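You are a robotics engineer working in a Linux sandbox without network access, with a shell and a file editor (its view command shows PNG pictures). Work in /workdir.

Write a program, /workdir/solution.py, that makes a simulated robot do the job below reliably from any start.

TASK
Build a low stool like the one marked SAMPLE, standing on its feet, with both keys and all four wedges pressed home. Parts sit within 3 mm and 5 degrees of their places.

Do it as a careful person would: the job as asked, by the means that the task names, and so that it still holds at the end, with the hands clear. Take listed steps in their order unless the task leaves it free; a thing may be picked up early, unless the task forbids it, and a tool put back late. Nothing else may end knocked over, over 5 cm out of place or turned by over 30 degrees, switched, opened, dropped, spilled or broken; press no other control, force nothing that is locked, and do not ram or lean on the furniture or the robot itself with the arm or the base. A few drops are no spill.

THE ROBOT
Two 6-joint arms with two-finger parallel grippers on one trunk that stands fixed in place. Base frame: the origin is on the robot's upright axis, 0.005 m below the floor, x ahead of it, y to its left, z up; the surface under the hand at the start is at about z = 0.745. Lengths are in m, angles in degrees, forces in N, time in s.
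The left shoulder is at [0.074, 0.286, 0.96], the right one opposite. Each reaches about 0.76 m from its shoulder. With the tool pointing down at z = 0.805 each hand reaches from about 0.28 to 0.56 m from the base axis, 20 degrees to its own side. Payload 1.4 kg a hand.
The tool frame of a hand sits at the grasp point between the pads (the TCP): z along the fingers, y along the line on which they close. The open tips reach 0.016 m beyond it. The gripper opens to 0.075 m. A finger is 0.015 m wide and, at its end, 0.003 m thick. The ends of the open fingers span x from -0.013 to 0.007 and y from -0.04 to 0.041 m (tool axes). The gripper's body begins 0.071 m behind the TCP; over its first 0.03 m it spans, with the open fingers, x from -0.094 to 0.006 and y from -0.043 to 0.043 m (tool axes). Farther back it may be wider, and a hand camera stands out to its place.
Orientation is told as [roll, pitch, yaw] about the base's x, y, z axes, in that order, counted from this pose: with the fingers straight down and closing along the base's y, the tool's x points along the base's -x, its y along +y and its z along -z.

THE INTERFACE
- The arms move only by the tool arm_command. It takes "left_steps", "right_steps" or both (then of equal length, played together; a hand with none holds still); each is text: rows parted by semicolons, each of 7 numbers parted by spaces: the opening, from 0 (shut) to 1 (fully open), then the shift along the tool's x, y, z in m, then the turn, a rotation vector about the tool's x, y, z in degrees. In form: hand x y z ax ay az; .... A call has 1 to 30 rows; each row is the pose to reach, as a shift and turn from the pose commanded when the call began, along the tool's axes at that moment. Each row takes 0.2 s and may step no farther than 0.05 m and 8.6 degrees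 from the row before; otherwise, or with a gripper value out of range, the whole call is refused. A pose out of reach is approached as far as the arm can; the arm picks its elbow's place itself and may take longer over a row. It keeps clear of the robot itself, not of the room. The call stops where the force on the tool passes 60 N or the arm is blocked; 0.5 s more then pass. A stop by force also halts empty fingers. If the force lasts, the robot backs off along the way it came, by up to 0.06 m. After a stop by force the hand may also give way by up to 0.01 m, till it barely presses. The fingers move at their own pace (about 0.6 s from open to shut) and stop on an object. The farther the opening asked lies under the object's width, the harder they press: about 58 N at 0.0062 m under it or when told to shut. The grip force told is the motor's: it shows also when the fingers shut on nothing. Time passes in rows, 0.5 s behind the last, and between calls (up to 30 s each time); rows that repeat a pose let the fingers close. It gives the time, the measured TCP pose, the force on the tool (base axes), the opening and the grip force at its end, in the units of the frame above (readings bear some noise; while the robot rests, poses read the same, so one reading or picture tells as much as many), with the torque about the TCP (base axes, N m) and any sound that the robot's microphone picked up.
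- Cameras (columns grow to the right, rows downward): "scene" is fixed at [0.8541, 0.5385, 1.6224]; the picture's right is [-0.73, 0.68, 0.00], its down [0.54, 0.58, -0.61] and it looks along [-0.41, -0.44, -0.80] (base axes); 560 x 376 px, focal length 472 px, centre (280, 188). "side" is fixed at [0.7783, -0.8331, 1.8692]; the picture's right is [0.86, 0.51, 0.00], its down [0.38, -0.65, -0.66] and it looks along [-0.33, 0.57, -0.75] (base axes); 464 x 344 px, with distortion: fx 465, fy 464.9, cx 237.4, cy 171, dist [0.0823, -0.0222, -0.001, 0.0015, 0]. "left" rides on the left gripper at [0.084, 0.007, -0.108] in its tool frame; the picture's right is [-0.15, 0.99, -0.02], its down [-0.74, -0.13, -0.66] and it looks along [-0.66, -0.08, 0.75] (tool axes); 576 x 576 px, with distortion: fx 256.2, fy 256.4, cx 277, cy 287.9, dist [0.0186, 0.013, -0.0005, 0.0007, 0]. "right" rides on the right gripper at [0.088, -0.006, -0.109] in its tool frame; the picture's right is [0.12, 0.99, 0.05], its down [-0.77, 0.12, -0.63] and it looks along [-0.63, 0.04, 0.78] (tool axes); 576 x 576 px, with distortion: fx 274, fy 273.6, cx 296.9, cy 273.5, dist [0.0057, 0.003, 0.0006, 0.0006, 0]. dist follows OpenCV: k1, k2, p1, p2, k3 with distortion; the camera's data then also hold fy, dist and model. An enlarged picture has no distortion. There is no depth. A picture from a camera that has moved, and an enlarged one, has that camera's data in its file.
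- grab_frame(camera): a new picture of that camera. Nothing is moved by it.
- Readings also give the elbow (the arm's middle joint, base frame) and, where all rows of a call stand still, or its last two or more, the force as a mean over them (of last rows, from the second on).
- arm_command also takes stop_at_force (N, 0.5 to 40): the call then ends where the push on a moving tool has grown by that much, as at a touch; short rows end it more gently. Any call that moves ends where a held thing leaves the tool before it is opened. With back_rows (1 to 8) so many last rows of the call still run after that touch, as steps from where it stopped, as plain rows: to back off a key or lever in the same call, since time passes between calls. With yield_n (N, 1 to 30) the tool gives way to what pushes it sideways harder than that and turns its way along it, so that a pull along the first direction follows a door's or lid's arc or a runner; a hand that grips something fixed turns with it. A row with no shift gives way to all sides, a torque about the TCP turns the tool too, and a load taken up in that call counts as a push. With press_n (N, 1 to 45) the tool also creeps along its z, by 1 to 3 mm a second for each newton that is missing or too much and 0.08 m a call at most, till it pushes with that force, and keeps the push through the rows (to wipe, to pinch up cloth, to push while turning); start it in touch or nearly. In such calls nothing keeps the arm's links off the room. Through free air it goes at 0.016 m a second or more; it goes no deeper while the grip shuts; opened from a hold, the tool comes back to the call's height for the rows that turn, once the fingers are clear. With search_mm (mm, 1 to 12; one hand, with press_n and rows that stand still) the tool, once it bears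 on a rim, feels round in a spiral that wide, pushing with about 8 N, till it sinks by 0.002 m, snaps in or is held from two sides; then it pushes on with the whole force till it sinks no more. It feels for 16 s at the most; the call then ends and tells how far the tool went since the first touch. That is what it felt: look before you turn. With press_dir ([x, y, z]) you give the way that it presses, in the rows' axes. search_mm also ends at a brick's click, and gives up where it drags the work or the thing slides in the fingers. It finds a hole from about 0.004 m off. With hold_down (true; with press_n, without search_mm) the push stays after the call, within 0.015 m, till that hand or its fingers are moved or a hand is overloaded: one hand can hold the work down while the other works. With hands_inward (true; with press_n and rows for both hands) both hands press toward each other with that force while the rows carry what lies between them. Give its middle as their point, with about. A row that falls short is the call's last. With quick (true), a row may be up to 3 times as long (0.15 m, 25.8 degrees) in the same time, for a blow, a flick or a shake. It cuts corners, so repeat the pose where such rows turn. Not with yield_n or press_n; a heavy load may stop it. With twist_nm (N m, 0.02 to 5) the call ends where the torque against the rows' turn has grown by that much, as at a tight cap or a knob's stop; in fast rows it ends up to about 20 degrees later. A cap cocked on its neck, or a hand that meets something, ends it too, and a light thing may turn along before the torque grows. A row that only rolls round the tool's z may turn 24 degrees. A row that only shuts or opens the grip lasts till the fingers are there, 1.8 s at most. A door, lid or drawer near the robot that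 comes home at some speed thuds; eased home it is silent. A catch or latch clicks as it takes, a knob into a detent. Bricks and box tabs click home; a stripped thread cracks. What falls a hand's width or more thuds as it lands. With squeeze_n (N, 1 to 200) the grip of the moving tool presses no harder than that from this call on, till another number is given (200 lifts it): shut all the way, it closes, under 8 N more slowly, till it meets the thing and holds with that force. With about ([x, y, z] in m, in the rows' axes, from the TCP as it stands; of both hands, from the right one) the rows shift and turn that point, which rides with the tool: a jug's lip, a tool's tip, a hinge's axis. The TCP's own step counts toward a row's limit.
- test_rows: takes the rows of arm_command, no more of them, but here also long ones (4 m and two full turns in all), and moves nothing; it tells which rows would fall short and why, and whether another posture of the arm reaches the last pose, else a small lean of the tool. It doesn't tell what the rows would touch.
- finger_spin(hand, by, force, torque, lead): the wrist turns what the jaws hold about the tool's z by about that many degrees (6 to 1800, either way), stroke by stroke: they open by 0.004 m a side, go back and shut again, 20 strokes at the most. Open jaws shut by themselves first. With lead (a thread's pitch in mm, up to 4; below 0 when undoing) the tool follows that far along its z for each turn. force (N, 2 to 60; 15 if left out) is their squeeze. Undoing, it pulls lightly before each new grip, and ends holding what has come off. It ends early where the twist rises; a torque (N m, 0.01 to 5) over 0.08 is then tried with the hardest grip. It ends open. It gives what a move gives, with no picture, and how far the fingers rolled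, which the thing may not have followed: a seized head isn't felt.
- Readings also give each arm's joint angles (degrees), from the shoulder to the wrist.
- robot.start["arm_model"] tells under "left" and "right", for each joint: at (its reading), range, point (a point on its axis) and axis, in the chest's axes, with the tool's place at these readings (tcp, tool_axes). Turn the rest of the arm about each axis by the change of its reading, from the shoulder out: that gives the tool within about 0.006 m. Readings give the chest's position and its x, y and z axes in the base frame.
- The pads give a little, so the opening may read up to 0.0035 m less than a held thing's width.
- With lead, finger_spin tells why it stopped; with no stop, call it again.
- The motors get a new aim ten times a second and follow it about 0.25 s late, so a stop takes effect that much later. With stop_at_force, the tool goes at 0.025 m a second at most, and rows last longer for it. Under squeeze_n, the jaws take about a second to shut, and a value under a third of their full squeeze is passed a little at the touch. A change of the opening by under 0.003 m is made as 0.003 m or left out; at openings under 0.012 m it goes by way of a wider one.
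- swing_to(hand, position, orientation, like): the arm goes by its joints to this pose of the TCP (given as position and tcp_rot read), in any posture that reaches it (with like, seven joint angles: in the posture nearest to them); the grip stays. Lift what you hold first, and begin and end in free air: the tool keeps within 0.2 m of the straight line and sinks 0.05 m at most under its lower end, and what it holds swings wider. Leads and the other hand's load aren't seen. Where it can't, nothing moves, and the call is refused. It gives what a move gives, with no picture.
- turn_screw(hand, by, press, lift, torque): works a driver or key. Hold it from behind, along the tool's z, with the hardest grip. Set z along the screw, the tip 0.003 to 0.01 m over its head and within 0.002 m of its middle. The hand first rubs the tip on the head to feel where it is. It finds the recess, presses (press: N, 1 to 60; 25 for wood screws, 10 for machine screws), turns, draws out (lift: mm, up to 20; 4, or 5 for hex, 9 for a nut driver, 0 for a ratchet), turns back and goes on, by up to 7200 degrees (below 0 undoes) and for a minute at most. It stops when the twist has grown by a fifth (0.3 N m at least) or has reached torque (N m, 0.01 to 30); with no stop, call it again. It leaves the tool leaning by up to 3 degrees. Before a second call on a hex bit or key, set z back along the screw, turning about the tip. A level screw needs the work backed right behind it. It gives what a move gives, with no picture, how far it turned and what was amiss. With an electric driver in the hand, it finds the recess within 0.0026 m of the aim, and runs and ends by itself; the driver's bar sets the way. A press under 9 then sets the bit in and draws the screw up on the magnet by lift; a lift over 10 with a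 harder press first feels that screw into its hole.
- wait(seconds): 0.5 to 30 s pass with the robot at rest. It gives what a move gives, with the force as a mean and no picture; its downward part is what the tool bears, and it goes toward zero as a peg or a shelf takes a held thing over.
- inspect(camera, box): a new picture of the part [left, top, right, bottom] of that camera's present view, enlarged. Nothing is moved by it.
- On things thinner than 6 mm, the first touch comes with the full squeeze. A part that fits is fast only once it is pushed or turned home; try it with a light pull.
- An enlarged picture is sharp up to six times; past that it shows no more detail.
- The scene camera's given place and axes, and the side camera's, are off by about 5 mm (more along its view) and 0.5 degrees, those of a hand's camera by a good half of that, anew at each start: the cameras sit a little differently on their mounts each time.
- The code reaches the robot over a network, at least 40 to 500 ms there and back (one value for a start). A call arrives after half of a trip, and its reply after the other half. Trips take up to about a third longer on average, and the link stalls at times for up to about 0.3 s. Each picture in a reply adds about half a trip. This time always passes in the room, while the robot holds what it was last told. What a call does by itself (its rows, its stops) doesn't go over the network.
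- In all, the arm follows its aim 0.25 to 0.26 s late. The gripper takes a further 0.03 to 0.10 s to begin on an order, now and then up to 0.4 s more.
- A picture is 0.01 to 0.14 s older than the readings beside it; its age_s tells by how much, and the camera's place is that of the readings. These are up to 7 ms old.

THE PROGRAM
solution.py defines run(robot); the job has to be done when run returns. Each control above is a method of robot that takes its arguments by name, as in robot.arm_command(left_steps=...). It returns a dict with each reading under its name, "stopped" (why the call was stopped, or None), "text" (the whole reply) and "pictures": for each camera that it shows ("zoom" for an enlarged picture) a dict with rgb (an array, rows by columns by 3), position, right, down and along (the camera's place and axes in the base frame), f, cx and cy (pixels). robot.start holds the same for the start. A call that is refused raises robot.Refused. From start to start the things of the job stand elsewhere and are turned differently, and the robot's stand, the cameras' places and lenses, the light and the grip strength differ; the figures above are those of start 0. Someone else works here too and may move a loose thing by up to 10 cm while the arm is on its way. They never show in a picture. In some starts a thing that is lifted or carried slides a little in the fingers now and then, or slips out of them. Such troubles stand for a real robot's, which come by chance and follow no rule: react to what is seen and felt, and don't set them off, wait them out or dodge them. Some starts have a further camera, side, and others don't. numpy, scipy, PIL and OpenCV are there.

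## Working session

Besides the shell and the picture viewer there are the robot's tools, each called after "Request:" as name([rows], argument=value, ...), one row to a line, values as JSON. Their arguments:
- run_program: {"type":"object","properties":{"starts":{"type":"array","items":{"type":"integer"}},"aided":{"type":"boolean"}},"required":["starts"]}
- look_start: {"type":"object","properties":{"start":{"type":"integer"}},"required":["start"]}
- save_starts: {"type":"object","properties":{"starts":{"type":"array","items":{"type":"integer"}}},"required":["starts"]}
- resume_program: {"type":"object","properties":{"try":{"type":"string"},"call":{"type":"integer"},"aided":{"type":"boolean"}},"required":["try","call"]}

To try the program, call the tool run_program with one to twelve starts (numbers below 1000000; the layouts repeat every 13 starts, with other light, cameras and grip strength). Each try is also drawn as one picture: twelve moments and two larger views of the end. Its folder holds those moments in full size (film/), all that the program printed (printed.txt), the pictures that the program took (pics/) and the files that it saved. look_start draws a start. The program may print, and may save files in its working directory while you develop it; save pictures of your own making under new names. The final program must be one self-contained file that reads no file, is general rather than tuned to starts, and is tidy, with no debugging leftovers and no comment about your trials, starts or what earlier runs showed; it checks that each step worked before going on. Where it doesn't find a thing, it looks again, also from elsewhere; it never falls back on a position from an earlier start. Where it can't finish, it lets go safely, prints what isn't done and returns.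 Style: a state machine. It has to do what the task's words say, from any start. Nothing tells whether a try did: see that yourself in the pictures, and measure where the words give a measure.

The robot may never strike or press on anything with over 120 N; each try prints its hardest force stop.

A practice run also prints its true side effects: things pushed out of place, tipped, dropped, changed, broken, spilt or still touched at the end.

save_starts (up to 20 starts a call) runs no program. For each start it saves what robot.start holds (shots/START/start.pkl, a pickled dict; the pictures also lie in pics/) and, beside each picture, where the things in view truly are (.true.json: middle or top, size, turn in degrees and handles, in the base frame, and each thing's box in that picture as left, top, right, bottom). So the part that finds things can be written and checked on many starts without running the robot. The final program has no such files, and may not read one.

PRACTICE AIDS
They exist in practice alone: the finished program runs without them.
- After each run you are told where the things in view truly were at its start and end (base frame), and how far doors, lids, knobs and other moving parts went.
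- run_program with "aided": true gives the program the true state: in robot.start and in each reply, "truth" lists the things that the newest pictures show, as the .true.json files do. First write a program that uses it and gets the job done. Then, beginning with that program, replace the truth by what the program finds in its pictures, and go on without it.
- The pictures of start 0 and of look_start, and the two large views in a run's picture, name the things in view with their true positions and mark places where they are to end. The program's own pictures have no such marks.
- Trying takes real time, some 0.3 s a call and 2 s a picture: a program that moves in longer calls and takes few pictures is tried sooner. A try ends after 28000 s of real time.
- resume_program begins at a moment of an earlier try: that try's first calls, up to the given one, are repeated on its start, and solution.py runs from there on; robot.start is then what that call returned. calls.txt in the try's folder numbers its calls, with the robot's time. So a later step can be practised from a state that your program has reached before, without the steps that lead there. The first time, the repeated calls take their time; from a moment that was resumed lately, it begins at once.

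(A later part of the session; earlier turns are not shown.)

```bash
cd /workdir && cat src/h_plan.py
```

```text
# ----------------------------------------------------------------------------
# Choosing grasps, the building site and places to put parts aside
# ----------------------------------------------------------------------------

PAD = np.array([0.0015, 0.0, 0.010])
SPARE = 66  # how many millimetres the first end is drawn out till the second one stands
MOVE = 2.5  # the cost of putting a part down and taking it up again


def both_ways(*values):
    return sorted({sign * value for value in values for sign in (1, -1)})


# For each kind: the axis on which the fingers close, the width there, and the pads' places with their costs.
PINCHES = {
    "foot": [(0, 42, [((0, y, 7), (y / 45) ** 2) for y in both_ways(0, 20, 40, 60)])],
    "board": [(1, 56, [((x, 0, 7), (x / 45) ** 2) for x in both_ways(0, 25, 50, 75, 120)])],
    "stretcher": [(1, 24, [((x, 0, 20), (x / 60) ** 2) for x in both_ways(0, 25, 50, 70, 125)]),
                  (2, 44, [((x, -3, 22), (x / 60) ** 2) for x in both_ways(0, 25, 50, 70)])],
    "end": [(0, 20, [((0, y, 90), (y / 45) ** 2) for y in both_ways(0, 25, 48)]),
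            (1, 30, [((3, y, 119), 1.2) for y in both_ways(34)])],
    "key": [(1, 10, [((0, 0, 55), 0.0)]), (0, 16.5, [((0, 0, 57), 1.0)])],
    "wedge": [(0, 19, [((0, 0, 28), 0.0)]), (1, 6.6, [((0, 0, 31), 6.0)])],
}
TILTS = (-30, -15, 0, 8, 16, 24, 32, 40, 46, 52)
FLIPS = (np.eye(4), HALF_TURN)

Grasps = collections.namedtuple("Grasps", "T width cost")
Plan = collections.namedtuple("Plan", "arm flip grasp width opening way")


@functools.lru_cache(maxsize=64)
def make_grasps(kind, scale, rest):
    """Tool poses in the frame of a part that rests in some way, with the widths between the pads and the costs."""
    found, finger = [], finger_shape(1)
    lie = lying_pose(SHAPES[kind], scale, RESTS[kind][rest])
    clear = 0.0023 if rest and kind in ("key", "wedge") else 0.0038
    for axis, width, places in PINCHES[kind]:
        if abs(lie[2, axis]) < 0.5:
            for (point, cost), side, tilt in itertools.product(places, (0, 180), TILTS + (-38,) * (rest > 0)):
                yaw = side + 90 * (abs(lie[0, axis]) > 0.5)
                T = tool_pose(apply(lie, np.array(point) * scale / 1000), yaw, tilt) @ pose(-PAD)
                rise = max(clear - apply(T, finger.corners)[:, 2].min(), 0)
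                found.append((inv(lie) @ lifted(T, rise), width * scale / 1000, cost + (tilt / 32) ** 2))
    return Grasps(*(np.array([row[i] for row in found]).reshape(shape) for i, shape in enumerate(((-1, 4, 4), -1, -1))))


def make_pokes():
    """Tool poses that put the shut fingertips on the origin, or a little beside it along x."""
    found = []
    for yaw, tilt, x in itertools.product((0, 90, 180, 270), TILTS, (0, -3, 3)):
        tip = (0.0015 + 0.0055 * np.sign(tilt), 0, 0.016)
        found.append((tool_pose((x / 1000, 0, 0), yaw, tilt) @ pose(np.negative(tip)), 0.0, (x / 6) ** 2 + (tilt / 32) ** 2))
    return Grasps(*map(np.array, zip(*found)))


def make_clamps():
    """Tool poses that put the open fingers astride the origin, closing along x."""
    found = [(tool_pose((0, 0, 0), yaw, tilt) @ pose(-PAD), 0.056, (tilt / 32) ** 2) for yaw in (90, 270) for tilt in TILTS]
    return Grasps(*map(np.array, zip(*found)))


class Slot:
    """A place in the stool, in millimetres, with the offsets along which its part comes and the slot that hosts it."""

    def __init__(self, kind, place, *offsets, lean=0.0, host=None):
        self.kind, self.place, self.offsets, self.part = kind, np.array(place, float), np.array(offsets, float), None
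        self.lean, self.host, self.pushes, self.driven = lean, host, 0, False

    def home(self, scale):
        return pose(self.place * scale / 1000, rot(Y, self.lean))

    def way(self, scale):
        return np.array([self.home(scale) @ pose(offset * scale / 1000) for offset in self.offsets])


def make_slots():
    """The stool's places in the order of building."""
    feet = [Slot("foot", (x, 0, 0), (0, 0, 40), (0, 0, 0)) for x in (-95, 95)]
    first = Slot("end", (-95, 0, 24), (0, 0, 35), (0, 0, 0), host=feet[0])
    stretcher = Slot("stretcher", (0, 0, 56), (6, 0, 10), (-SPARE, 0, 0))
    second = Slot("end", (95, 0, 24), (0, 0, 35), (-24, 0, 0), (0, 0, 0), host=feet[1])
    keys = [Slot("key", (109.8 * side, 0, 59.6), (0, 0, 44), (0, 0, 24), lean=3.6 * side, host=stretcher) for side in (-1, 1)]
    boards = [Slot("board", (0, y, 134), (0, 0, 32), (0, 0, 0)) for y in (-34, 34)]
    wedges = [Slot("wedge", (end.place[0], y, 138), (0, 0, 24), (0, 0, 6), host=end) for end in (first, second) for y in (-34, 34)]
    return [*feet, first, stretcher, second, *keys, *boards, *wedges]


def flat_poses(x, y, z, yaw):
    poses = np.tile(np.eye(4), (len(x), 1, 1))
    poses[:, :3, :3] = Rotation.from_rotvec(np.outer(yaw, Z), degrees=True).as_matrix()
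    poses[:, 0, 3], poses[:, 1, 3], poses[:, 2, 3] = x, y, z
    return poses


def patch(low, high):
    """Points that cover a rectangle on the bench."""
    x, y = np.meshgrid(*(np.linspace(a, b, int((b - a) / 0.015) + 2) for a, b in zip(low[:2], high[:2])))
    return np.column_stack([x.ravel(), y.ravel(), np.zeros(x.size)])


def plan_gaps(points, poses, solids):
    """For each pose, how far the points stay from some solids as seen from above."""
    cell, origin = 0.002, WORK_AREA[0] - 0.2
    grid = np.ones(((WORK_AREA[1] + 0.2 - origin) / cell).astype(int)[::-1], np.uint8)
    for shape, size, T in solids:
        corners = (apply(T, shape.corners * size)[:, :2] - origin) / cell
        cv2.fillConvexPoly(grid, cv2.convexHull(corners.round().astype(np.int32)), 0)
    moved = points @ poses[:, :2, :3].transpose(0, 2, 1) + poses[:, None, :2, 3]
    return lookup(cv2.distanceTransform(grid, cv2.DIST_L2, 5), (moved - origin) / cell).min(1) * cell


class Planner:
    def __init__(self, rig, parts, slots, edge):
        self.rig, self.scene, self.parts, self.slots, self.edge = rig, rig.scene, parts, slots, edge
        racked = np.mean([part.world()[:3, 3] for part in parts if part.kind not in LOOSE], axis=0)
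        self.holder, self.builder = (rig.arms[hand] for hand in (HANDS if racked[1] < 0 else HANDS[::-1]))
        across = [apply(inv(edge) @ T, shape.corners * size)[:, 0] for shape, size, T in rig.things()]
        self.span = np.concatenate(across).min() - 0.03, np.concatenate(across).max() + 0.08
        self.stool = self.scene.add(Node("stool", rig.bench, np.eye(4)), 0, 0)
        self.holding = []

    @property
    def site(self):
        return self.stool.world()

    def grasps(self, kind, T=WORLD):
        return make_grasps(kind, round(self.scene.scale, 3), rest_of(kind, T))

    def solid(self, kind, T):
        return Solid(SHAPES[kind], self.scene.scale, T)

    def arms_for(self, kind):
        return [self.builder] if kind in ("end", "stretcher") else [self.builder, self.holder]

    # -- grasps --------------------------------------------------------------

    def opening_for(self, arm, start, grasp, width, obstacles):
        """How far to open the fingers to come down freely on a grasp, or None."""
        path = inverse(arm.hand, np.array([lifted(start @ grasp, h) for h in (0, 0.012, 0.025, 0.045)]))
        for slack in (0.02, 0.012):
            opening = min(width + slack, FULL_OPENING)
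            if self.rig.room(arm, path, opening, obstacles, limit=0.003).min() > 0.002:
                return opening
        return None

    def choose(self, kind, start, way, arms, obstacles, wary=(), flips=FLIPS):
        """The easiest plan to take a part, either way round, from a pose along a way; None if there is none.

        The arm stays clear of the obstacles, and well clear of the wary ones."""
        grasps, options = self.grasps(kind, start), []
        for arm, flip in itertools.product(arms, flips):
            poses = np.array([start, lifted(start, 0.045), *way @ flip])
            strains = arm.strain(poses[:, None] @ grasps.T)
            costs = grasps.cost + strains[:2].max(0) + strains[2:].max(0)
            options += [(costs[g], arm, flip, flip @ grasps.T[g], grasps.width[g]) for g in np.flatnonzero(np.isfinite(costs))]
        best = np.inf, None
        for cost, arm, flip, grasp, width in sorted(options, key=lambda option: option[0])[:150]:
            path = inverse(arm.hand, way @ grasp)
            if cost < best[0] and self.rig.room(arm, path, width + 0.008, obstacles, limit=0.002).min() > 0.001:
                opening = self.opening_for(arm, start @ flip, grasp, width, [*obstacles, *wary, self.solid(kind, start)])
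                gap = min(clearances(body, wary, 0.05).min() for body, _ in arm.bodies(path, width + 0.02))
                if opening and gap > 0.012 and cost + 40 * (0.05 - gap) < best[0]:
                    best = cost + 40 * (0.05 - gap), Plan(arm, flip, grasp, width, opening, way)
        return best[1]

    def approach(self, grasps, way, obstacles):
        """The easiest plan for an empty hand to follow a way in one of some poses."""
        options = [(cost, arm, T, width) for arm in self.rig.free_arms() for cost, T, width
                   in zip(grasps.cost + arm.strain(way[:, None] @ grasps.T).max(0), grasps.T, grasps.width) if np.isfinite(cost)]
        for _, arm, T, width in sorted(options, key=lambda option: option[0]):
            if self.rig.room(arm, inverse(arm.hand, way @ T), width, obstacles, limit=0.003).min() > 0.0025:
                return Plan(arm, np.eye(4), T, width, width, way)
        raise Setback("no hand can get at a key or wedge")

    def hand_costs(self, arm, grasps, poses, obstacles, slack):
        """The costs of grasps, infinite where the hand alone would touch obstacles at one of a part's poses."""
        costs = grasps.cost.copy()
        for width in np.unique(grasps.width):
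            own = np.flatnonzero(grasps.width == width)
            for body, extra in arm.hand_bodies((poses[:, None] @ grasps.T[own]).reshape(-1, 4, 4), width + slack):
                gaps = np.minimum(clearances(body, obstacles, 0.006), heights(body) - self.rig.floor()) - extra
                costs[own[gaps.reshape(len(poses), -1).min(0) < 0.0015]] = np.inf
        return costs

    def taking_costs(self, arm, kind, grasps, start, obstacles):
        poses = np.array([start, lifted(start, 0.02), lifted(start, 0.045)])
        return (self.hand_costs(arm, grasps, poses, obstacles + [self.solid(kind, start)], 0.012)
                + arm.strain(poses[::2, None] @ grasps.T).max(0))

    def twins(self, kind):
        """For each grasp, the one that it becomes when the part is turned by half a turn."""
        T = self.grasps(kind).T
        return np.abs((HALF_TURN @ T)[:, None] - T).sum((2, 3)).argmin(1)

    # -- the stages of the job, as they should come --------------------------

    def built(self, slot, site):
        """The solids of the stool just before a slot is filled."""
        scale, count = self.scene.scale, self.slots.index(slot)
        drawn = pose(-SPARE * scale / 1000 * X) if count in (3, 4) else np.eye(4)
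        return [self.solid(other.kind, site @ (drawn if other.place[0] <= 0 else np.eye(4)) @ other.home(scale))
                for other in self.slots[:count]]

    def supply(self, kind, parts):
        """The parts of a kind in the order of their use, which begins on the holder's side."""
        shoulder = self.holder.links[0].T
        return sorted((part for part in parts if part.kind == kind), key=lambda part: distance(part.world(), shoulder))

    def waiting(self, slot, layout, part=None):
        """The solids around the stool just before a slot is filled, with the parts lying as a layout tells."""
        count = self.slots.index(slot)
        kinds, gone = {other.kind for other in self.slots[count:]}, [other.part for other in self.slots[:count]] + [part]
        return self.rig.things(self.parts) + [self.solid(other.kind, T) for other, T in layout.items()
                                              if other.kind in kinds and other not in gone]

    def hold(self, slot, end, shift, obstacles):
        """A plan to take an end where it stands and bring it to its slot, shifted along the stool by some millimetres."""
        scale = self.scene.scale
        goal = self.site @ slot.home(scale) @ pose(shift * scale / 1000 * X)
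        arm = self.holder if slot is self.slots[2] else self.builder
        return self.choose("end", end, np.array([end, goal]), [arm], obstacles, flips=FLIPS[:1])

    def delivery(self, part, start, slot, layout):
        """A plan that would take a part from a pose into a slot when its turn comes, or None."""
        scale = self.scene.scale
        obstacles = self.waiting(slot, layout, part) + self.built(slot, self.site)
        way = self.site @ slot.way(scale)
        wary = self.holding if slot in self.slots[3:5] else []
        return self.choose(part.kind, start, way, self.arms_for(part.kind), obstacles, wary)

    # -- the site ------------------------------------------------------------

    def zone(self):
        """The rectangle, in the stool's frame, that building needs."""
        return np.array([(-141 - SPARE, -82, 0), (130, 82, 100)]) * self.scene.scale / 1000

    def on_bench(self, points, poses):
        """For each pose, how far the points lie within the bench's known part."""
        local = inv(self.edge) @ poses
        x, y = np.moveaxis(points @ local[:, :2, :3].transpose(0, 2, 1) + local[:, None, :2, 3], 2, 0)
        return np.minimum.reduce([y, x - self.span[0], self.span[1] - x]).min(1)

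    def sites(self, layout):
        """Poses for the stool, the easiest first, judged by the arms' reach."""
        scale, floor = self.scene.scale, self.rig.floor()
        x, y, yaw = (axis.ravel() for axis in np.meshgrid(np.arange(0.2, 0.65, 0.015), np.arange(-0.3, 0.31, 0.015), np.arange(0, 360, 10)))
        sites = flat_poses(x, y, floor, yaw)
        feet = np.vstack([patch(*np.array([(x - 21, -82), (x + 21, 82)]) * scale / 1000) for x in (-95 - SPARE, 95)])
        sites = sites[self.on_bench(feet, sites) > 0]
        fixed = self.rig.things([part for part in self.parts if part.kind in LOOSE])
        room = np.minimum(self.on_bench(feet, sites) + 0.012, plan_gaps(patch(*self.zone()), sites, fixed))
        sites, costs = sites[room > 0.015], 0.05 / room[room > 0.015]

        def reach(arm, tools, own):
            """At each site, the least cost among some sequences of tool poses."""
            usable = np.flatnonzero(np.isfinite(own))
            totals = [(own[usable] + arm.strain(part[:, None, None] @ tools[:, usable]).max(1)).min(1, initial=np.inf)
                      for part in np.array_split(sites, len(sites) // 300 + 1)]
            return np.concatenate(totals)

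        origin = pose(floor * Z)
        for slot in sorted(self.slots, key=lambda slot: -slot.place[2]):
            grasps, way = self.grasps(slot.kind), slot.way(scale)
            tools, kin = way[[0, -1], None] @ grasps.T, self.supply(slot.kind, layout)
            if slot.kind not in LOOSE:
                kin = kin[[other for other in self.slots if other.kind == slot.kind].index(slot):]
            around = {part: T for part, T in layout.items() if part in kin or part.kind != slot.kind}
            options = []
            for arm in self.arms_for(slot.kind):
                placing = self.hand_costs(arm, grasps, origin @ way, self.built(slot, origin), 0.008)
                taking = np.min([self.taking_costs(arm, slot.kind, grasps, layout[part], self.waiting(slot, around, part))
                                 for part in (kin if slot.kind in LOOSE else kin[:1])], axis=0)
                taking = np.minimum(taking, taking[self.twins(slot.kind)]) - grasps.cost
                options.append(reach(arm, tools, placing + (np.minimum(taking, MOVE) if slot.kind in LOOSE else taking)))
            costs = costs + np.min(options, axis=0)
            if slot is self.slots[2]:
                way = np.array([lifted(way[-1], 0.045), shifted(way[-1], -SPARE * scale / 1000 * X)])
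                costs += reach(self.holder, way[:, None] @ grasps.T, grasps.cost)
            if slot.kind == "key":
                head = apply(slot.home(scale), SHAPES["key"].high * Z * scale)
                pokes, way = make_pokes(), np.array([pose(head + height * Z) for height in (0.045, 0)])
                own = self.hand_costs(self.builder, pokes, origin @ way, self.built(slot, origin), 0.0)
                costs += np.min([reach(arm, way[:, None] @ pokes.T, own) for arm in self.rig.arms.values()], axis=0)
            sites, costs = sites[np.isfinite(costs)], costs[np.isfinite(costs)]
            if DEBUG>1: print("   ",slot.kind,slot.place,len(sites))
            if not len(sites):
                return []
        for part, T in layout.items():
            if part.kind in ("board", "stretcher"):
                costs += MOVE * (plan_gaps(patch(*self.zone()), sites, [self.solid(part.kind, T)]) < 0.02)
        if DEBUG: print('sites',len(sites),np.sort(costs)[:5])
        return sites[np.argsort(costs)]

    def choose_site(self):
        """Settle on the easiest site at which the whole job can be played through."""
        layout = {part: part.world() for part in self.parts}
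        tried = []
        for site in self.sites(layout):
            if len(tried) < 40 and all(distance(site, T) > 0.025 or angle_between(site, T) > 15 for T in tried):
                tried.append(site)
                self.stool.T = lifted(site, -self.rig.floor())
                if self.rehearse(dict(layout)):
                    return site
        return None

    def rehearse(self, layout):
        scale, racked = self.scene.scale, {part: T for part, T in layout.items() if part.kind not in LOOSE}
        end = self.site @ self.slots[2].home(scale)
        hold = self.hold(self.slots[2], end, -SPARE, self.waiting(self.slots[2], racked))
        if hold is None:
            return False
        self.holding = self.holder.solids(inverse(self.holder.hand, hold.way[-1] @ hold.grasp), hold.width)
        for slot in self.slots:
            kin = self.supply(slot.kind, racked)
            if kin:
                part = next((part for part in kin if self.delivery(part, racked[part], slot, racked)), None)
                if DEBUG and not part: print('  no delivery',slot.kind,slot.place)
                if part is None:
                    return False
                del racked[part]
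        placed = {}
        for _ in range(12):
            if len(placed) == 2 and not self.unready(layout):
                return True
            move = self.next_move(layout, placed)
            if move is None:
                if DEBUG: print('  stuck',[p.kind for p in self.unready(layout)],len(placed))
                return False
            part, slot, plan = move
            layout[part] = plan.way[-1]
            if DEBUG: print('  move',part.kind,plan.arm.hand,'slot' if slot else 'aside',plan.way[-1][:2,3].round(2),round(yaw_of(plan.way[-1])),'tilt',round(180-tilt_of(plan.grasp)),'at',apply(plan.grasp,PAD)*1000); getattr(self,'log',[]).append((part,plan.way[-1]))
            if slot:
                placed[part] = slot
        return False

    # -- readying the loose parts --------------------------------------------

    def zone_solid(self):
        return Solid(Shape([box(*(self.zone().T.ravel() * 1000))], creases=False), 1.0, self.site)

    def goals(self, kind):
        return [slot for slot in self.slots if slot.kind == kind and slot.part is None]

    def footprint(self, kind, T):
        """Points in a part's frame that cover what it covers of the bench at a pose."""
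        R = RESTS[kind][rest_of(kind, T)]
        corners = SHAPES[kind].corners @ R.T * self.scene.scale
        return patch(corners.min(0), corners.max(0)) @ R

    def is_ready(self, part, T, layout, slots):
        """Whether a part lying at a pose is off the site and can later be taken from there to any of some slots."""
        return (plan_gaps(self.footprint(part.kind, T), T[None], [self.zone_solid()])[0] > 0.012
                and all(self.delivery(part, T, slot, layout) for slot in slots))

    def unready(self, layout):
        """The boards and the stretcher that have to be moved before the first end is stood up."""
        return [part for part, T in layout.items() if part.kind in ("board", "stretcher") and not self.slots[2].part
                and not self.is_ready(part, T, layout, self.goals(part.kind))]

    def next_move(self, layout, placed):
        """The next (part, slot or None, plan) that clears the site or sets a foot on it; None if there is none."""
        unready = sorted(self.unready(layout), key=lambda part: part.kind != "stretcher")
        for part in unready:
            plan = self.aside(part, layout, self.goals(part.kind))
            if plan:
                return part, None, plan
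        feet = [part for part in layout if part.kind == "foot" and part not in placed]
        for part in unready + feet:
            plan = self.tug(part, layout)
            if plan:
                return part, None, plan
        slots = [slot for slot in self.slots[:2] if slot not in placed.values()]
        for slot, part in itertools.product(slots, feet):
            way, others = self.site @ slot.way(self.scene.scale), self.waiting(self.slots[0], layout, part)
            if clearances(self.solid("foot", way[-1:]), others, 0.01)[0] > 0.008:
                plan = self.choose("foot", layout[part], way, self.rig.free_arms(), others)
                if plan:
                    return part, slot, plan
        for part in feet:
            plan = self.aside(part, layout, slots)
            if plan:
                return part, None, plan
        return None

    def free_spots(self, kind, T, others):
        """Poses on the bench for a part lying as it does at a pose, with their crowding and their gap to the site."""
        lie = lying_pose(SHAPES[kind], self.scene.scale, RESTS[kind][rest_of(kind, T)])
        x, y, yaw = np.random.default_rng(2).uniform((0.2, -0.75, 0), (0.7, 0.75, 360), (12000, 3)).T
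        spots, outline = flat_poses(x, y, self.rig.floor(), yaw) @ lie, self.footprint(kind, T)
        room = np.minimum(plan_gaps(outline, spots, others), self.on_bench(outline, spots) + 0.005)
        spots, room = spots[room > 0.018][:2500], room[room > 0.018][:2500]
        return spots, 0.05 / np.minimum(room, 0.08), plan_gaps(outline, spots, [self.zone_solid()])

    def parking(self, arm):
        """A free place on which a hand can set its load down."""
        part = arm.load
        spots, crowding, off_site = self.free_spots(part.kind, part.world(), self.rig.things() + self.rig.partner(arm))
        tools = spots @ inv(part.T)
        costs = crowding + (off_site < 0.02) + np.maximum(arm.strain(tools), arm.strain(lifted(tools, 0.04)))
        for index in np.argsort(costs)[:100]:
            if np.isfinite(costs[index]) and self.is_passable(arm, spots[[index]]):
                return spots[index]
        raise Setback("there is no place to put the %s down" % part.kind)

    def is_passable(self, arm, way):
        """Whether a hand can take its load along a way as it holds it now."""
        tools = way @ inv(arm.load.T)
        return arm.leeway(tools).min() > 0 and self.rig.room(arm, inverse(arm.hand, tools), arm.gripped, self.rig.things()).min() > -0.002

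    def aside(self, part, layout, slots):
        """A plan that puts a part where it can later be taken to its slot, or a step nearer to that."""
        scale, kind, start = self.scene.scale, part.kind, layout[part]
        grasps, arms = self.grasps(kind, start), self.rig.free_arms()
        if not len(grasps.T) or (kind not in LOOSE and not rest_of(kind, start)):
            return None
        others = self.waiting(self.slots[0], layout, part)
        spots, crowding, off_site = self.free_spots(kind, start, others)
        lying = {arm: grasps.cost + np.maximum(*(arm.strain(lifted(spots, h)[:, None] @ grasps.T) for h in (0, 0.045)))
                 for arm in self.rig.arms.values()}
        bring = np.min([(lying[arm] + self.taking_costs(arm, kind, grasps, start, others)).min(1) for arm in arms], axis=0)
        onward = []
        for slot in slots:
            around, options = self.built(slot, self.site) + self.holding * (slot in self.slots[3:5]), []
            for arm, flip in itertools.product(self.arms_for(kind), FLIPS):
                way = self.site @ slot.way(scale) @ flip
                placing = self.hand_costs(arm, grasps, way, around, 0.008) + arm.strain(way[:, None] @ grasps.T).max(0)
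                options.append((lying[arm] + placing).min(1))
            onward.append(np.min(options, axis=0))
        if kind == "foot":
            direct = np.min(onward, axis=0) + crowding
        else:
            direct = np.where(off_site > 0.022, np.max(onward, axis=0) + crowding + 0.05 / np.maximum(off_site, 0.01), np.inf)
        by_relay = crowding + np.min([(lying[arm] + (lying[arm] + direct[:, None]).min(0)).min(1) for arm in arms], axis=0)
        for final, costs in ((True, bring + direct), (False, bring + by_relay)):
            for index in np.argsort(costs)[:25]:
                spot = spots[index]
                if np.isfinite(costs[index]) and (kind == "foot" or not final or self.is_ready(part, spot, layout, slots)):
                    plan = self.choose(kind, start, np.array([lifted(spot, 0.04), spot]), arms, others)
                    if plan:
                        return plan
        return None

    def tug(self, part, layout):
        """For a part that no hand can take squarely: a plan to take it askew, so that the closing fingers turn it."""
        kind, start, arms = part.kind, layout[part], self.rig.free_arms()
        grasps, others = self.grasps(kind, start), self.waiting(self.slots[0], layout, part)
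        if any(np.isfinite(self.taking_costs(arm, kind, grasps, start, others)).any() for arm in arms):
            return None
        options = []
        for arm, skew, (grasp, width, cost) in itertools.product(arms, both_ways(10, 20, 30), zip(*grasps)):
            pivot = apply(start @ grasp, PAD)
            swung = np.array([pose(pivot, rot(Z, share * skew)) @ pose(-pivot) @ start for share in (0.3, 0.65, 1)])
            strain = arm.strain(np.array([swung[-1], lifted(swung[-1], 0.045)]) @ grasp).max()
            if np.isfinite(strain):
                options.append((cost + strain + (skew / 20) ** 2, arm, swung, grasp, width))
        for _, arm, swung, grasp, width in sorted(options, key=lambda option: option[0]):
            path = inverse(arm.hand, np.array([lifted(swung[-1] @ grasp, h) for h in (0, 0.012, 0.025, 0.045)]))
            if (self.rig.room(arm, path, FULL_OPENING, others + [self.solid(kind, start)], limit=0.003).min() > 0.002
                    and clearances(self.solid(kind, swung), others, 0.01).min() > 0.006):
                inward = unit((arm.shoulder - start[:3, 3]) * (1, 1, 0))
                spots = np.array([shifted(swung[-1], pull * inward) for pull in (0.06, 0.03, 0.0)])
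                free = (clearances(self.solid(kind, spots), others, 0.02) > 0.018) & (self.on_bench(self.footprint(kind, start), spots) > 0)
                spot = spots[free.argmax() if free.any() else -1]
                return Plan(arm, inv(start) @ swung[-1], grasp, width, FULL_OPENING, np.array([lifted(spot, 0.04), spot]))
        return None
```

```bash
cd /workdir && sed -n 1,380p src/j_job.py
```

```text
# ----------------------------------------------------------------------------
# The job
# ----------------------------------------------------------------------------

# Where the left hand looks round, as x, y, z, yaw and tilt; the right one mirrors it.
TOUR = ((0.38, 0.2, 0.96, 0, 0), (0.38, 0.2, 0.96, 100, -20), (0.3, 0.2, 0.96, 40, 45), (0.3, 0.2, 0.96, -80, 45),
        (0.46, 0.2, 0.96, -120, -20))
# For keys and wedges: how far the hole's rim lies above their place, and the axis along which they fit closely.
HOLES = {"key": (33.4, Y), "wedge": (14, X)}


# How many states may pass without progress; a setback counts as several.
PATIENCE, SETBACK = 70, 4


class Job:
    """A state machine: each state is a method that returns the next one."""

    def __init__(self, robot):
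        self.rig = Rig(robot)
        self.scene = self.rig.scene
        self.finder = Finder(self.rig)
        self.hands = Hands(self.rig)
        self.parts, self.slots = self.finder.parts, make_slots()
        self.planner, self.suspect, self.lost = None, None, {}
        self.surveyed = self.sited = self.levelled = self.threaded = False
        self.closings = self.progress = self.stalled = 0

    def run(self, state):
        while state:
            if DEBUG: DEBUG.state(self, state)
            try:
                state = state()
            except (Setback, self.rig.robot.Refused) as setback:
                print("Setback in %s: %s" % (state.__name__, setback))
                if DEBUG: DEBUG.setback(self, setback)
                state, self.suspect = self.recover, getattr(setback, "thing", None)
                self.stalled += SETBACK
            progress = sum(bool(slot.part) + slot.driven for slot in self.slots) + self.sited + self.threaded
            self.progress, self.stalled = (progress, 0) if progress > self.progress else (self.progress, self.stalled + 1)
            if state and self.stalled > PATIENCE:
                return self.give_up()

    def next_step(self):
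        """Check the work so far and choose what to do."""
        if not self.surveyed:
            return self.survey
        self.take_stock()
        slots, slot, arm = self.slots, self.next_slot(), self.carrier()
        if self.finder.missing():
            return self.search
        if not self.sited:
            return self.choose_site
        if arm:
            fitting = {"end": self.set_end, "stretcher": self.fit_stretcher, "key": self.start_pin, "wedge": self.start_pin,
                       "board": self.lay_board}
            usable = arm.load.kind == slot.kind and arm.fumbles < 3 and self.planner.is_passable(arm, self.way(slot))
            return fitting.get(slot.kind, self.park) if usable else self.park
        if slot in slots[:2] or self.planner.unready(self.layout()):
            return self.clear_site
        if slots[2].part and not self.threaded:
            if self.planner.holder.load is None:
                return self.hold_first_end
            if slots[3].part and not self.levelled:
                return self.level_stretcher
            if slots[4].part:
                return self.thread_second_end
        if self.proud_pins():
            return self.drive_key if self.proud_pins()[0].kind == "key" else self.drive_wedge
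        if self.threaded and self.frame_is_open():
            return self.close_frame
        return self.fetch_part if slot else self.inspect_stool

    # -- where things are and belong -----------------------------------------

    def layout(self):
        return {part: part.world() for part in self.parts}

    def next_slot(self):
        return next((slot for slot in self.slots if slot.part is None), None)

    def slot_of(self, part):
        return next((slot for slot in self.slots if slot.part is part), None)

    def carrier(self):
        """The arm that holds a part which isn't built in yet."""
        return next((arm for arm in self.rig.arms.values() if arm.load and not self.slot_of(arm.load)), None)

    def home(self, slot, host=None):
        """A slot's pose at the site or, more closely, on the part that fills another slot."""
        scale = self.scene.scale
        return (self.planner.site if host is None else host.part.world() @ inv(host.home(scale))) @ slot.home(scale)

    def seat(self, slot):
        return self.home(slot, slot.host)

    def way(self, slot):
        return self.seat(slot) @ inv(slot.home(self.scene.scale)) @ slot.way(self.scene.scale)

    def upright(self, slot, x=0.0, height=0.0):
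        """A slot's pose at the site, shifted along the stool and upward."""
        return self.home(slot) @ self.hands.mm(x, 0, height)

    @staticmethod
    def offset(part, T):
        """Where a part is against a pose, in that pose's axes."""
        return (inv(T) @ part.world())[:3, 3]

    # -- taking stock --------------------------------------------------------

    def survey(self):
        """Find all things with the fixed cameras, then let each hand look round and learn where it truly is."""
        rig, hands, finder = self.rig, self.hands, self.finder
        for arm in rig.arms.values():
            hands.rest(arm, 0)
        views = [rig.picture(name) for name in (*rig.fixed_cameras, *HANDS)]
        for view in views[:len(rig.fixed_cameras)]:
            finder.find(view)
        hands.compare(views)
        for view in views:
            finder.find(view)
        for arm in rig.arms.values():
            for x, y, z, yaw, tilt in TOUR:
                rig.travel(arm, tool_pose((x, y * arm.side, z), yaw * arm.side, tilt))
                view = rig.picture(arm.hand)
                hands.compare([view])
                finder.find(view)
            hands.rest(arm)
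        self.surveyed = True
        return self.next_step

    def take_stock(self):
        """See with the fixed cameras whether the larger things are where they were."""
        def gone(report):
            return [node for node, (share, weight) in report.items() if share < 0.3 and weight > 15]

        views = [self.rig.picture(name) for name in self.rig.fixed_cameras]
        shifted_things = gone(self.hands.compare(views))
        if shifted_things:
            for node in gone(self.hands.compare(views, [node for node in shifted_things if self.rig.bench in node.chain()], 30)):
                self.lose(node)

    def lose(self, part):
        """Mark a part as missing, unless a hand or the closed frame has it."""
        fast = [arm.load for arm in self.rig.arms.values()] + list(self.hands.towed) + [slot.part for slot in self.slots[:5] if self.threaded]
        if part in self.parts and part.shape and part not in fast:
            if DEBUG: print('!! lost',part.kind,'[%d]'%self.rig.robot.n)
            self.lost[part] = part.parent, part.world()
            self.finder.show(part, False)

    def refile(self, part, parent, last):
        """A part that is found again stays in its slot only if it is about where it was."""
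        T = min((part.world() @ flip for flip in FLIPS), key=lambda twin: angle_between(twin, last))
        slot, stayed = self.slot_of(part), distance(T, last) < 0.012 and angle_between(T, last) < 15
        if DEBUG: print('!! found',part.kind,'moved %.0f turned %.0f'%(1000*distance(T,last),angle_between(T,last)),'up',T[2,:3]*100,'low %.0f'%(1000*(heights(self.scene.solid(part,T[None]))[0]-self.rig.floor())),'[%d]'%self.rig.robot.n)
        if slot and (stayed or len(self.scene.family(part)) > 1):
            part.parent, part.T = parent, inv(parent.world()) @ T
        elif slot:
            slot.part, slot.pushes, slot.driven = None, 0, False
            self.hands.towed = {foot: end for foot, end in self.hands.towed.items() if end is not part}

    def search(self):
        """Look for a missing thing with all cameras, then from nearer: where it was, where wood shows, and anywhere."""
        rig, hands, finder = self.rig, self.hands, self.finder
        thing = next(node for node in finder.missing() if node.parent not in finder.missing())
        shape = SHAPES[thing.kind]
        for arm in rig.free_arms():
            hands.rest(arm)
        views = [rig.picture(name) for name in (*rig.fixed_cameras, *HANDS)]
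        hands.compare(views)
        for view in views:
            finder.find(view)
        strays = sorted((stray for view in views for stray in finder.stray_wood(view, thing.kind)), key=lambda stray: -stray[0])
        spots = [point for _, point in strays] + [np.r_[rig.random.uniform((0.3, -0.5), (0.7, 0.6)), rig.floor()]]
        if thing in self.lost:
            last = apply(thing.world(), shape.middle * self.scene.scale)
            spots = sorted(spots, key=lambda point: np.linalg.norm(point - last))
            spots.insert(int(np.linalg.norm(spots[0] - last) < 0.12 and not self.slot_of(thing)), last)
        if DEBUG: print('  spots',np.array(spots)*1000)
        for _ in range(3):
            if thing.shape or not spots:
                break
            self.search_near(thing, spots[0], 0.08 + 2 * shape.radius)
            spots = [point for point in spots if np.linalg.norm(point - spots[0]) > 0.05]
        for part in [part for part in self.lost if part.shape]:
            self.refile(part, *self.lost.pop(part))
        if thing.shape is None:
            raise Setback("the %s can't be found" % thing.kind)
        return self.next_step

    def search_near(self, thing, point, span):
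        outlines, views = {}, []
        for views in self.hands.look_round(point, span):
            self.hands.compare(views)
            self.finder.find(views[0])
            if thing.shape:
                return
            outlines.update({tuple(view.camera.world()[:3, 3].round(1)): view.frozen() for view in views})
        if thing in self.parts and views:
            self.finder.find_fallen(thing, list(outlines.values()), views, point)
            if thing.shape:
                self.hands.compare(views, [thing])

    # -- setbacks ------------------------------------------------------------

    def recover(self):
        """Get the hands clear of the work and find out what they still hold."""
        rig, hands = self.rig, self.hands
        self.levelled = False
        for arm in rig.arms.values():
            rig.relax(arm)
            part = arm.load
            if part and arm.width < arm.gripped - 0.004:
                hands.let_slip(arm)
                self.lose(part)
            elif part is None and rig.room(arm, [arm.joints()], arm.width, rig.things())[0] >= 0.015:
                continue
            if arm.load is None:
                hands.withdraw(arm)
            else:
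                hands.back_out(arm)
        self.lose(self.suspect)
        return self.next_step

    def park(self):
        """Set a load down that can't be used as it is held."""
        arm = self.carrier()
        part = arm.load
        self.hands.shed(arm, self.planner.parking(arm))
        self.lose(part)
        return self.next_step

    def give_up(self):
        """Let go of everything safely and tell what isn't done."""
        def let_go(arm):
            if arm is self.carrier():
                self.hands.shed(arm, self.planner.parking(arm))
            elif arm.load:
                self.leave_end(arm)

        for step, arm in itertools.product((self.rig.relax, let_go, let_go, self.hands.rest), self.rig.arms.values()):
            try:
                step(arm)
            except (Setback, self.rig.robot.Refused) as setback:
                print("Setback in letting go: %s" % setback)
        self.report()

    def report(self):
        def is_off(slot):
            T = self.home(slot, self.slots[3]) if self.threaded else self.home(slot)
            return distance(slot.part.world(), T) > 0.003 or angle_between(slot.part.world(), T) > 5

        faults = {"not found": self.finder.missing(),
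                  "not built in": [slot for slot in self.slots if slot.part is None],
                  "not pressed home": self.proud_pins(),
                  "not in its place": [slot for slot in self.slots if slot.part and is_off(slot)]}
        lines = ["%s: %s" % (fault, ", ".join(thing.kind for thing in things)) for fault, things in faults.items() if things]
        print("Not done; %s." % "; ".join(lines) if lines else "Done: the stool is built.")

    # -- bringing parts ------------------------------------------------------

    def choose_site(self):
        rig = self.rig
        if self.planner is None:
            edge = self.finder.near_edge([rig.picture(name) for name in rig.fixed_cameras])
            self.planner = Planner(rig, self.parts, self.slots, edge)
        if self.planner.choose_site() is None:
            raise Setback("there is no place to build the stool")
        self.sited = True
        return self.clear_site

    def clear_site(self):
        """Move one part off the site or one foot onto it."""
        feet = self.slots[:2]
        move = self.planner.next_move(self.layout(), {slot.part: slot for slot in feet if slot.part})
        if move is None:
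            if not self.slots[2].part:
                self.sited, feet[0].part, feet[1].part = False, None, None
            raise Setback("the site can't be cleared")
        part, slot, plan = move
        self.hands.move(part, plan)
        if slot and distance(part.world(), plan.way[-1]) < 0.008:
            slot.part = part
        return self.next_step

    def supply(self, slot):
        return self.planner.supply(slot.kind, [part for part in self.parts if not self.slot_of(part)])

    def fetch_part(self):
        """Fetch a part that can go straight into the next slot."""
        rig, planner, slot = self.rig, self.planner, self.next_slot()
        wary = rig.partner(planner.builder) if planner.holder.load else []
        for part in self.supply(slot):
            plan = planner.choose(slot.kind, part.world(), self.way(slot), planner.arms_for(slot.kind), rig.things([part]), wary)
            if plan:
                self.hands.fetch(part, plan)
                return self.next_step
        return self.shift_part

    def shift_part(self):
        """No part can go straight into the next slot: move one toward a place from which it can."""
        planner, slot = self.planner, self.next_slot()
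        if slot is self.slots[3] and planner.holder.load:
            self.leave_end(planner.holder)
        for part in self.supply(slot):
            plan = planner.aside(part, self.layout(), [slot]) or planner.tug(part, self.layout())
            if plan:
                self.hands.move(part, plan)
                return self.next_step if planner.delivery(part, part.world(), slot, self.layout()) else self.shift_part
        raise Setback("no %s can be brought to its place" % slot.kind)

    # -- the frame -----------------------------------------------------------

    def set_end(self):
        """Lower an end into its foot. The builder keeps hold of the second one, if it has it by its faces."""
        hands, slot, arm = self.hands, self.next_slot(), self.carrier()
        end, foot = arm.load, slot.host.part

        def home(height=0):
            return self.seat(slot) @ hands.mm(0, 0, height)

        hands.carry(arm, home(38), [foot])
        for _ in range(3):
            hands.line_up(arm, lambda: home(22), [foot], home()[:3, 3])
            hands.bring(arm, home(10), step=0.003)
            if self.offset(end, home())[2] < 0.0135:
                hands.bring(arm, home(1.5), step=0.005)
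                hands.unsettle(foot, 1)
                hands.watch([arm], [end, foot])
                if self.offset(end, home())[2] < 0.006:
                    break
        else:
            raise Setback("the end doesn't go into its foot")
        slot.part, hands.towed[foot], arm.way_out = end, end, None
        if slot is self.slots[2] or abs(end.T[1, 0]) < 0.5:
            self.leave_end(arm)
        return self.next_step

    def leave_end(self, arm):
        """Let an end down in its foot and let go of it; a stretcher in it alone is first leant on the bench."""
        hands, end = self.hands, arm.load
        foot = self.slot_of(end).host.part
        lean = 14 * (len(self.scene.family(end)) > 1 and not self.threaded)
        hands.bring(arm, foot.world() @ hands.mm(21, 0, 0) @ pose(R=rot(Y, lean)) @ hands.mm(-21, 0, 23), step=0.003)
        hands.release(arm, foot, hands.mm(0, 0, 24), (0.3, 0.3, 0.1), (0.2, 1.2, 0.3))
        hands.towed.pop(foot, None)
        hands.unsettle(foot, 1.5)
        hands.withdraw(arm)
        hands.watch([arm], [end])

    def take_end(self, slot, shift):
        """Take a standing end by its faces, so that it can be brought to its slot shifted by some millimetres."""
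        end = slot.part
        plan = self.planner.hold(slot, end.world(), shift, self.rig.things([end]))
        if plan is None:
            raise Setback("an end can't be held")
        self.hands.take(end, plan)
        self.hands.towed[slot.host.part] = end

    def hold_first_end(self):
        """The holder takes the first end and draws it out, with its foot, to make room for the second."""
        hands, slot, holder = self.hands, self.slots[2], self.planner.holder
        self.take_end(slot, -SPARE)
        hands.bring(holder, lifted(slot.part.world(), 0.002), self.upright(slot, -SPARE, 2), step=0.008)
        hands.watch([holder], [slot.part], hands.middle(slot.part), 0.22)
        return self.next_step

    def thread(self, home, host, mouth, depth):
        """The builder slides its load along the stretcher's tenon till it is within some millimetres of home."""
        rig, hands, scale = self.rig, self.hands, self.scene.scale
        arm, holder = self.planner.builder, self.planner.holder
        for _ in range(3):
            hands.line_up(arm, lambda: home(61), [host], mouth, [holder])
            held, left = holder.tool.T, 56
            for force in (0, 0, 3, 6, 9):
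                push = force * home(0)[:3, 0]
                goal = home(max(left - 14, 36) if left > 46 else depth - 5)
                if force:
```

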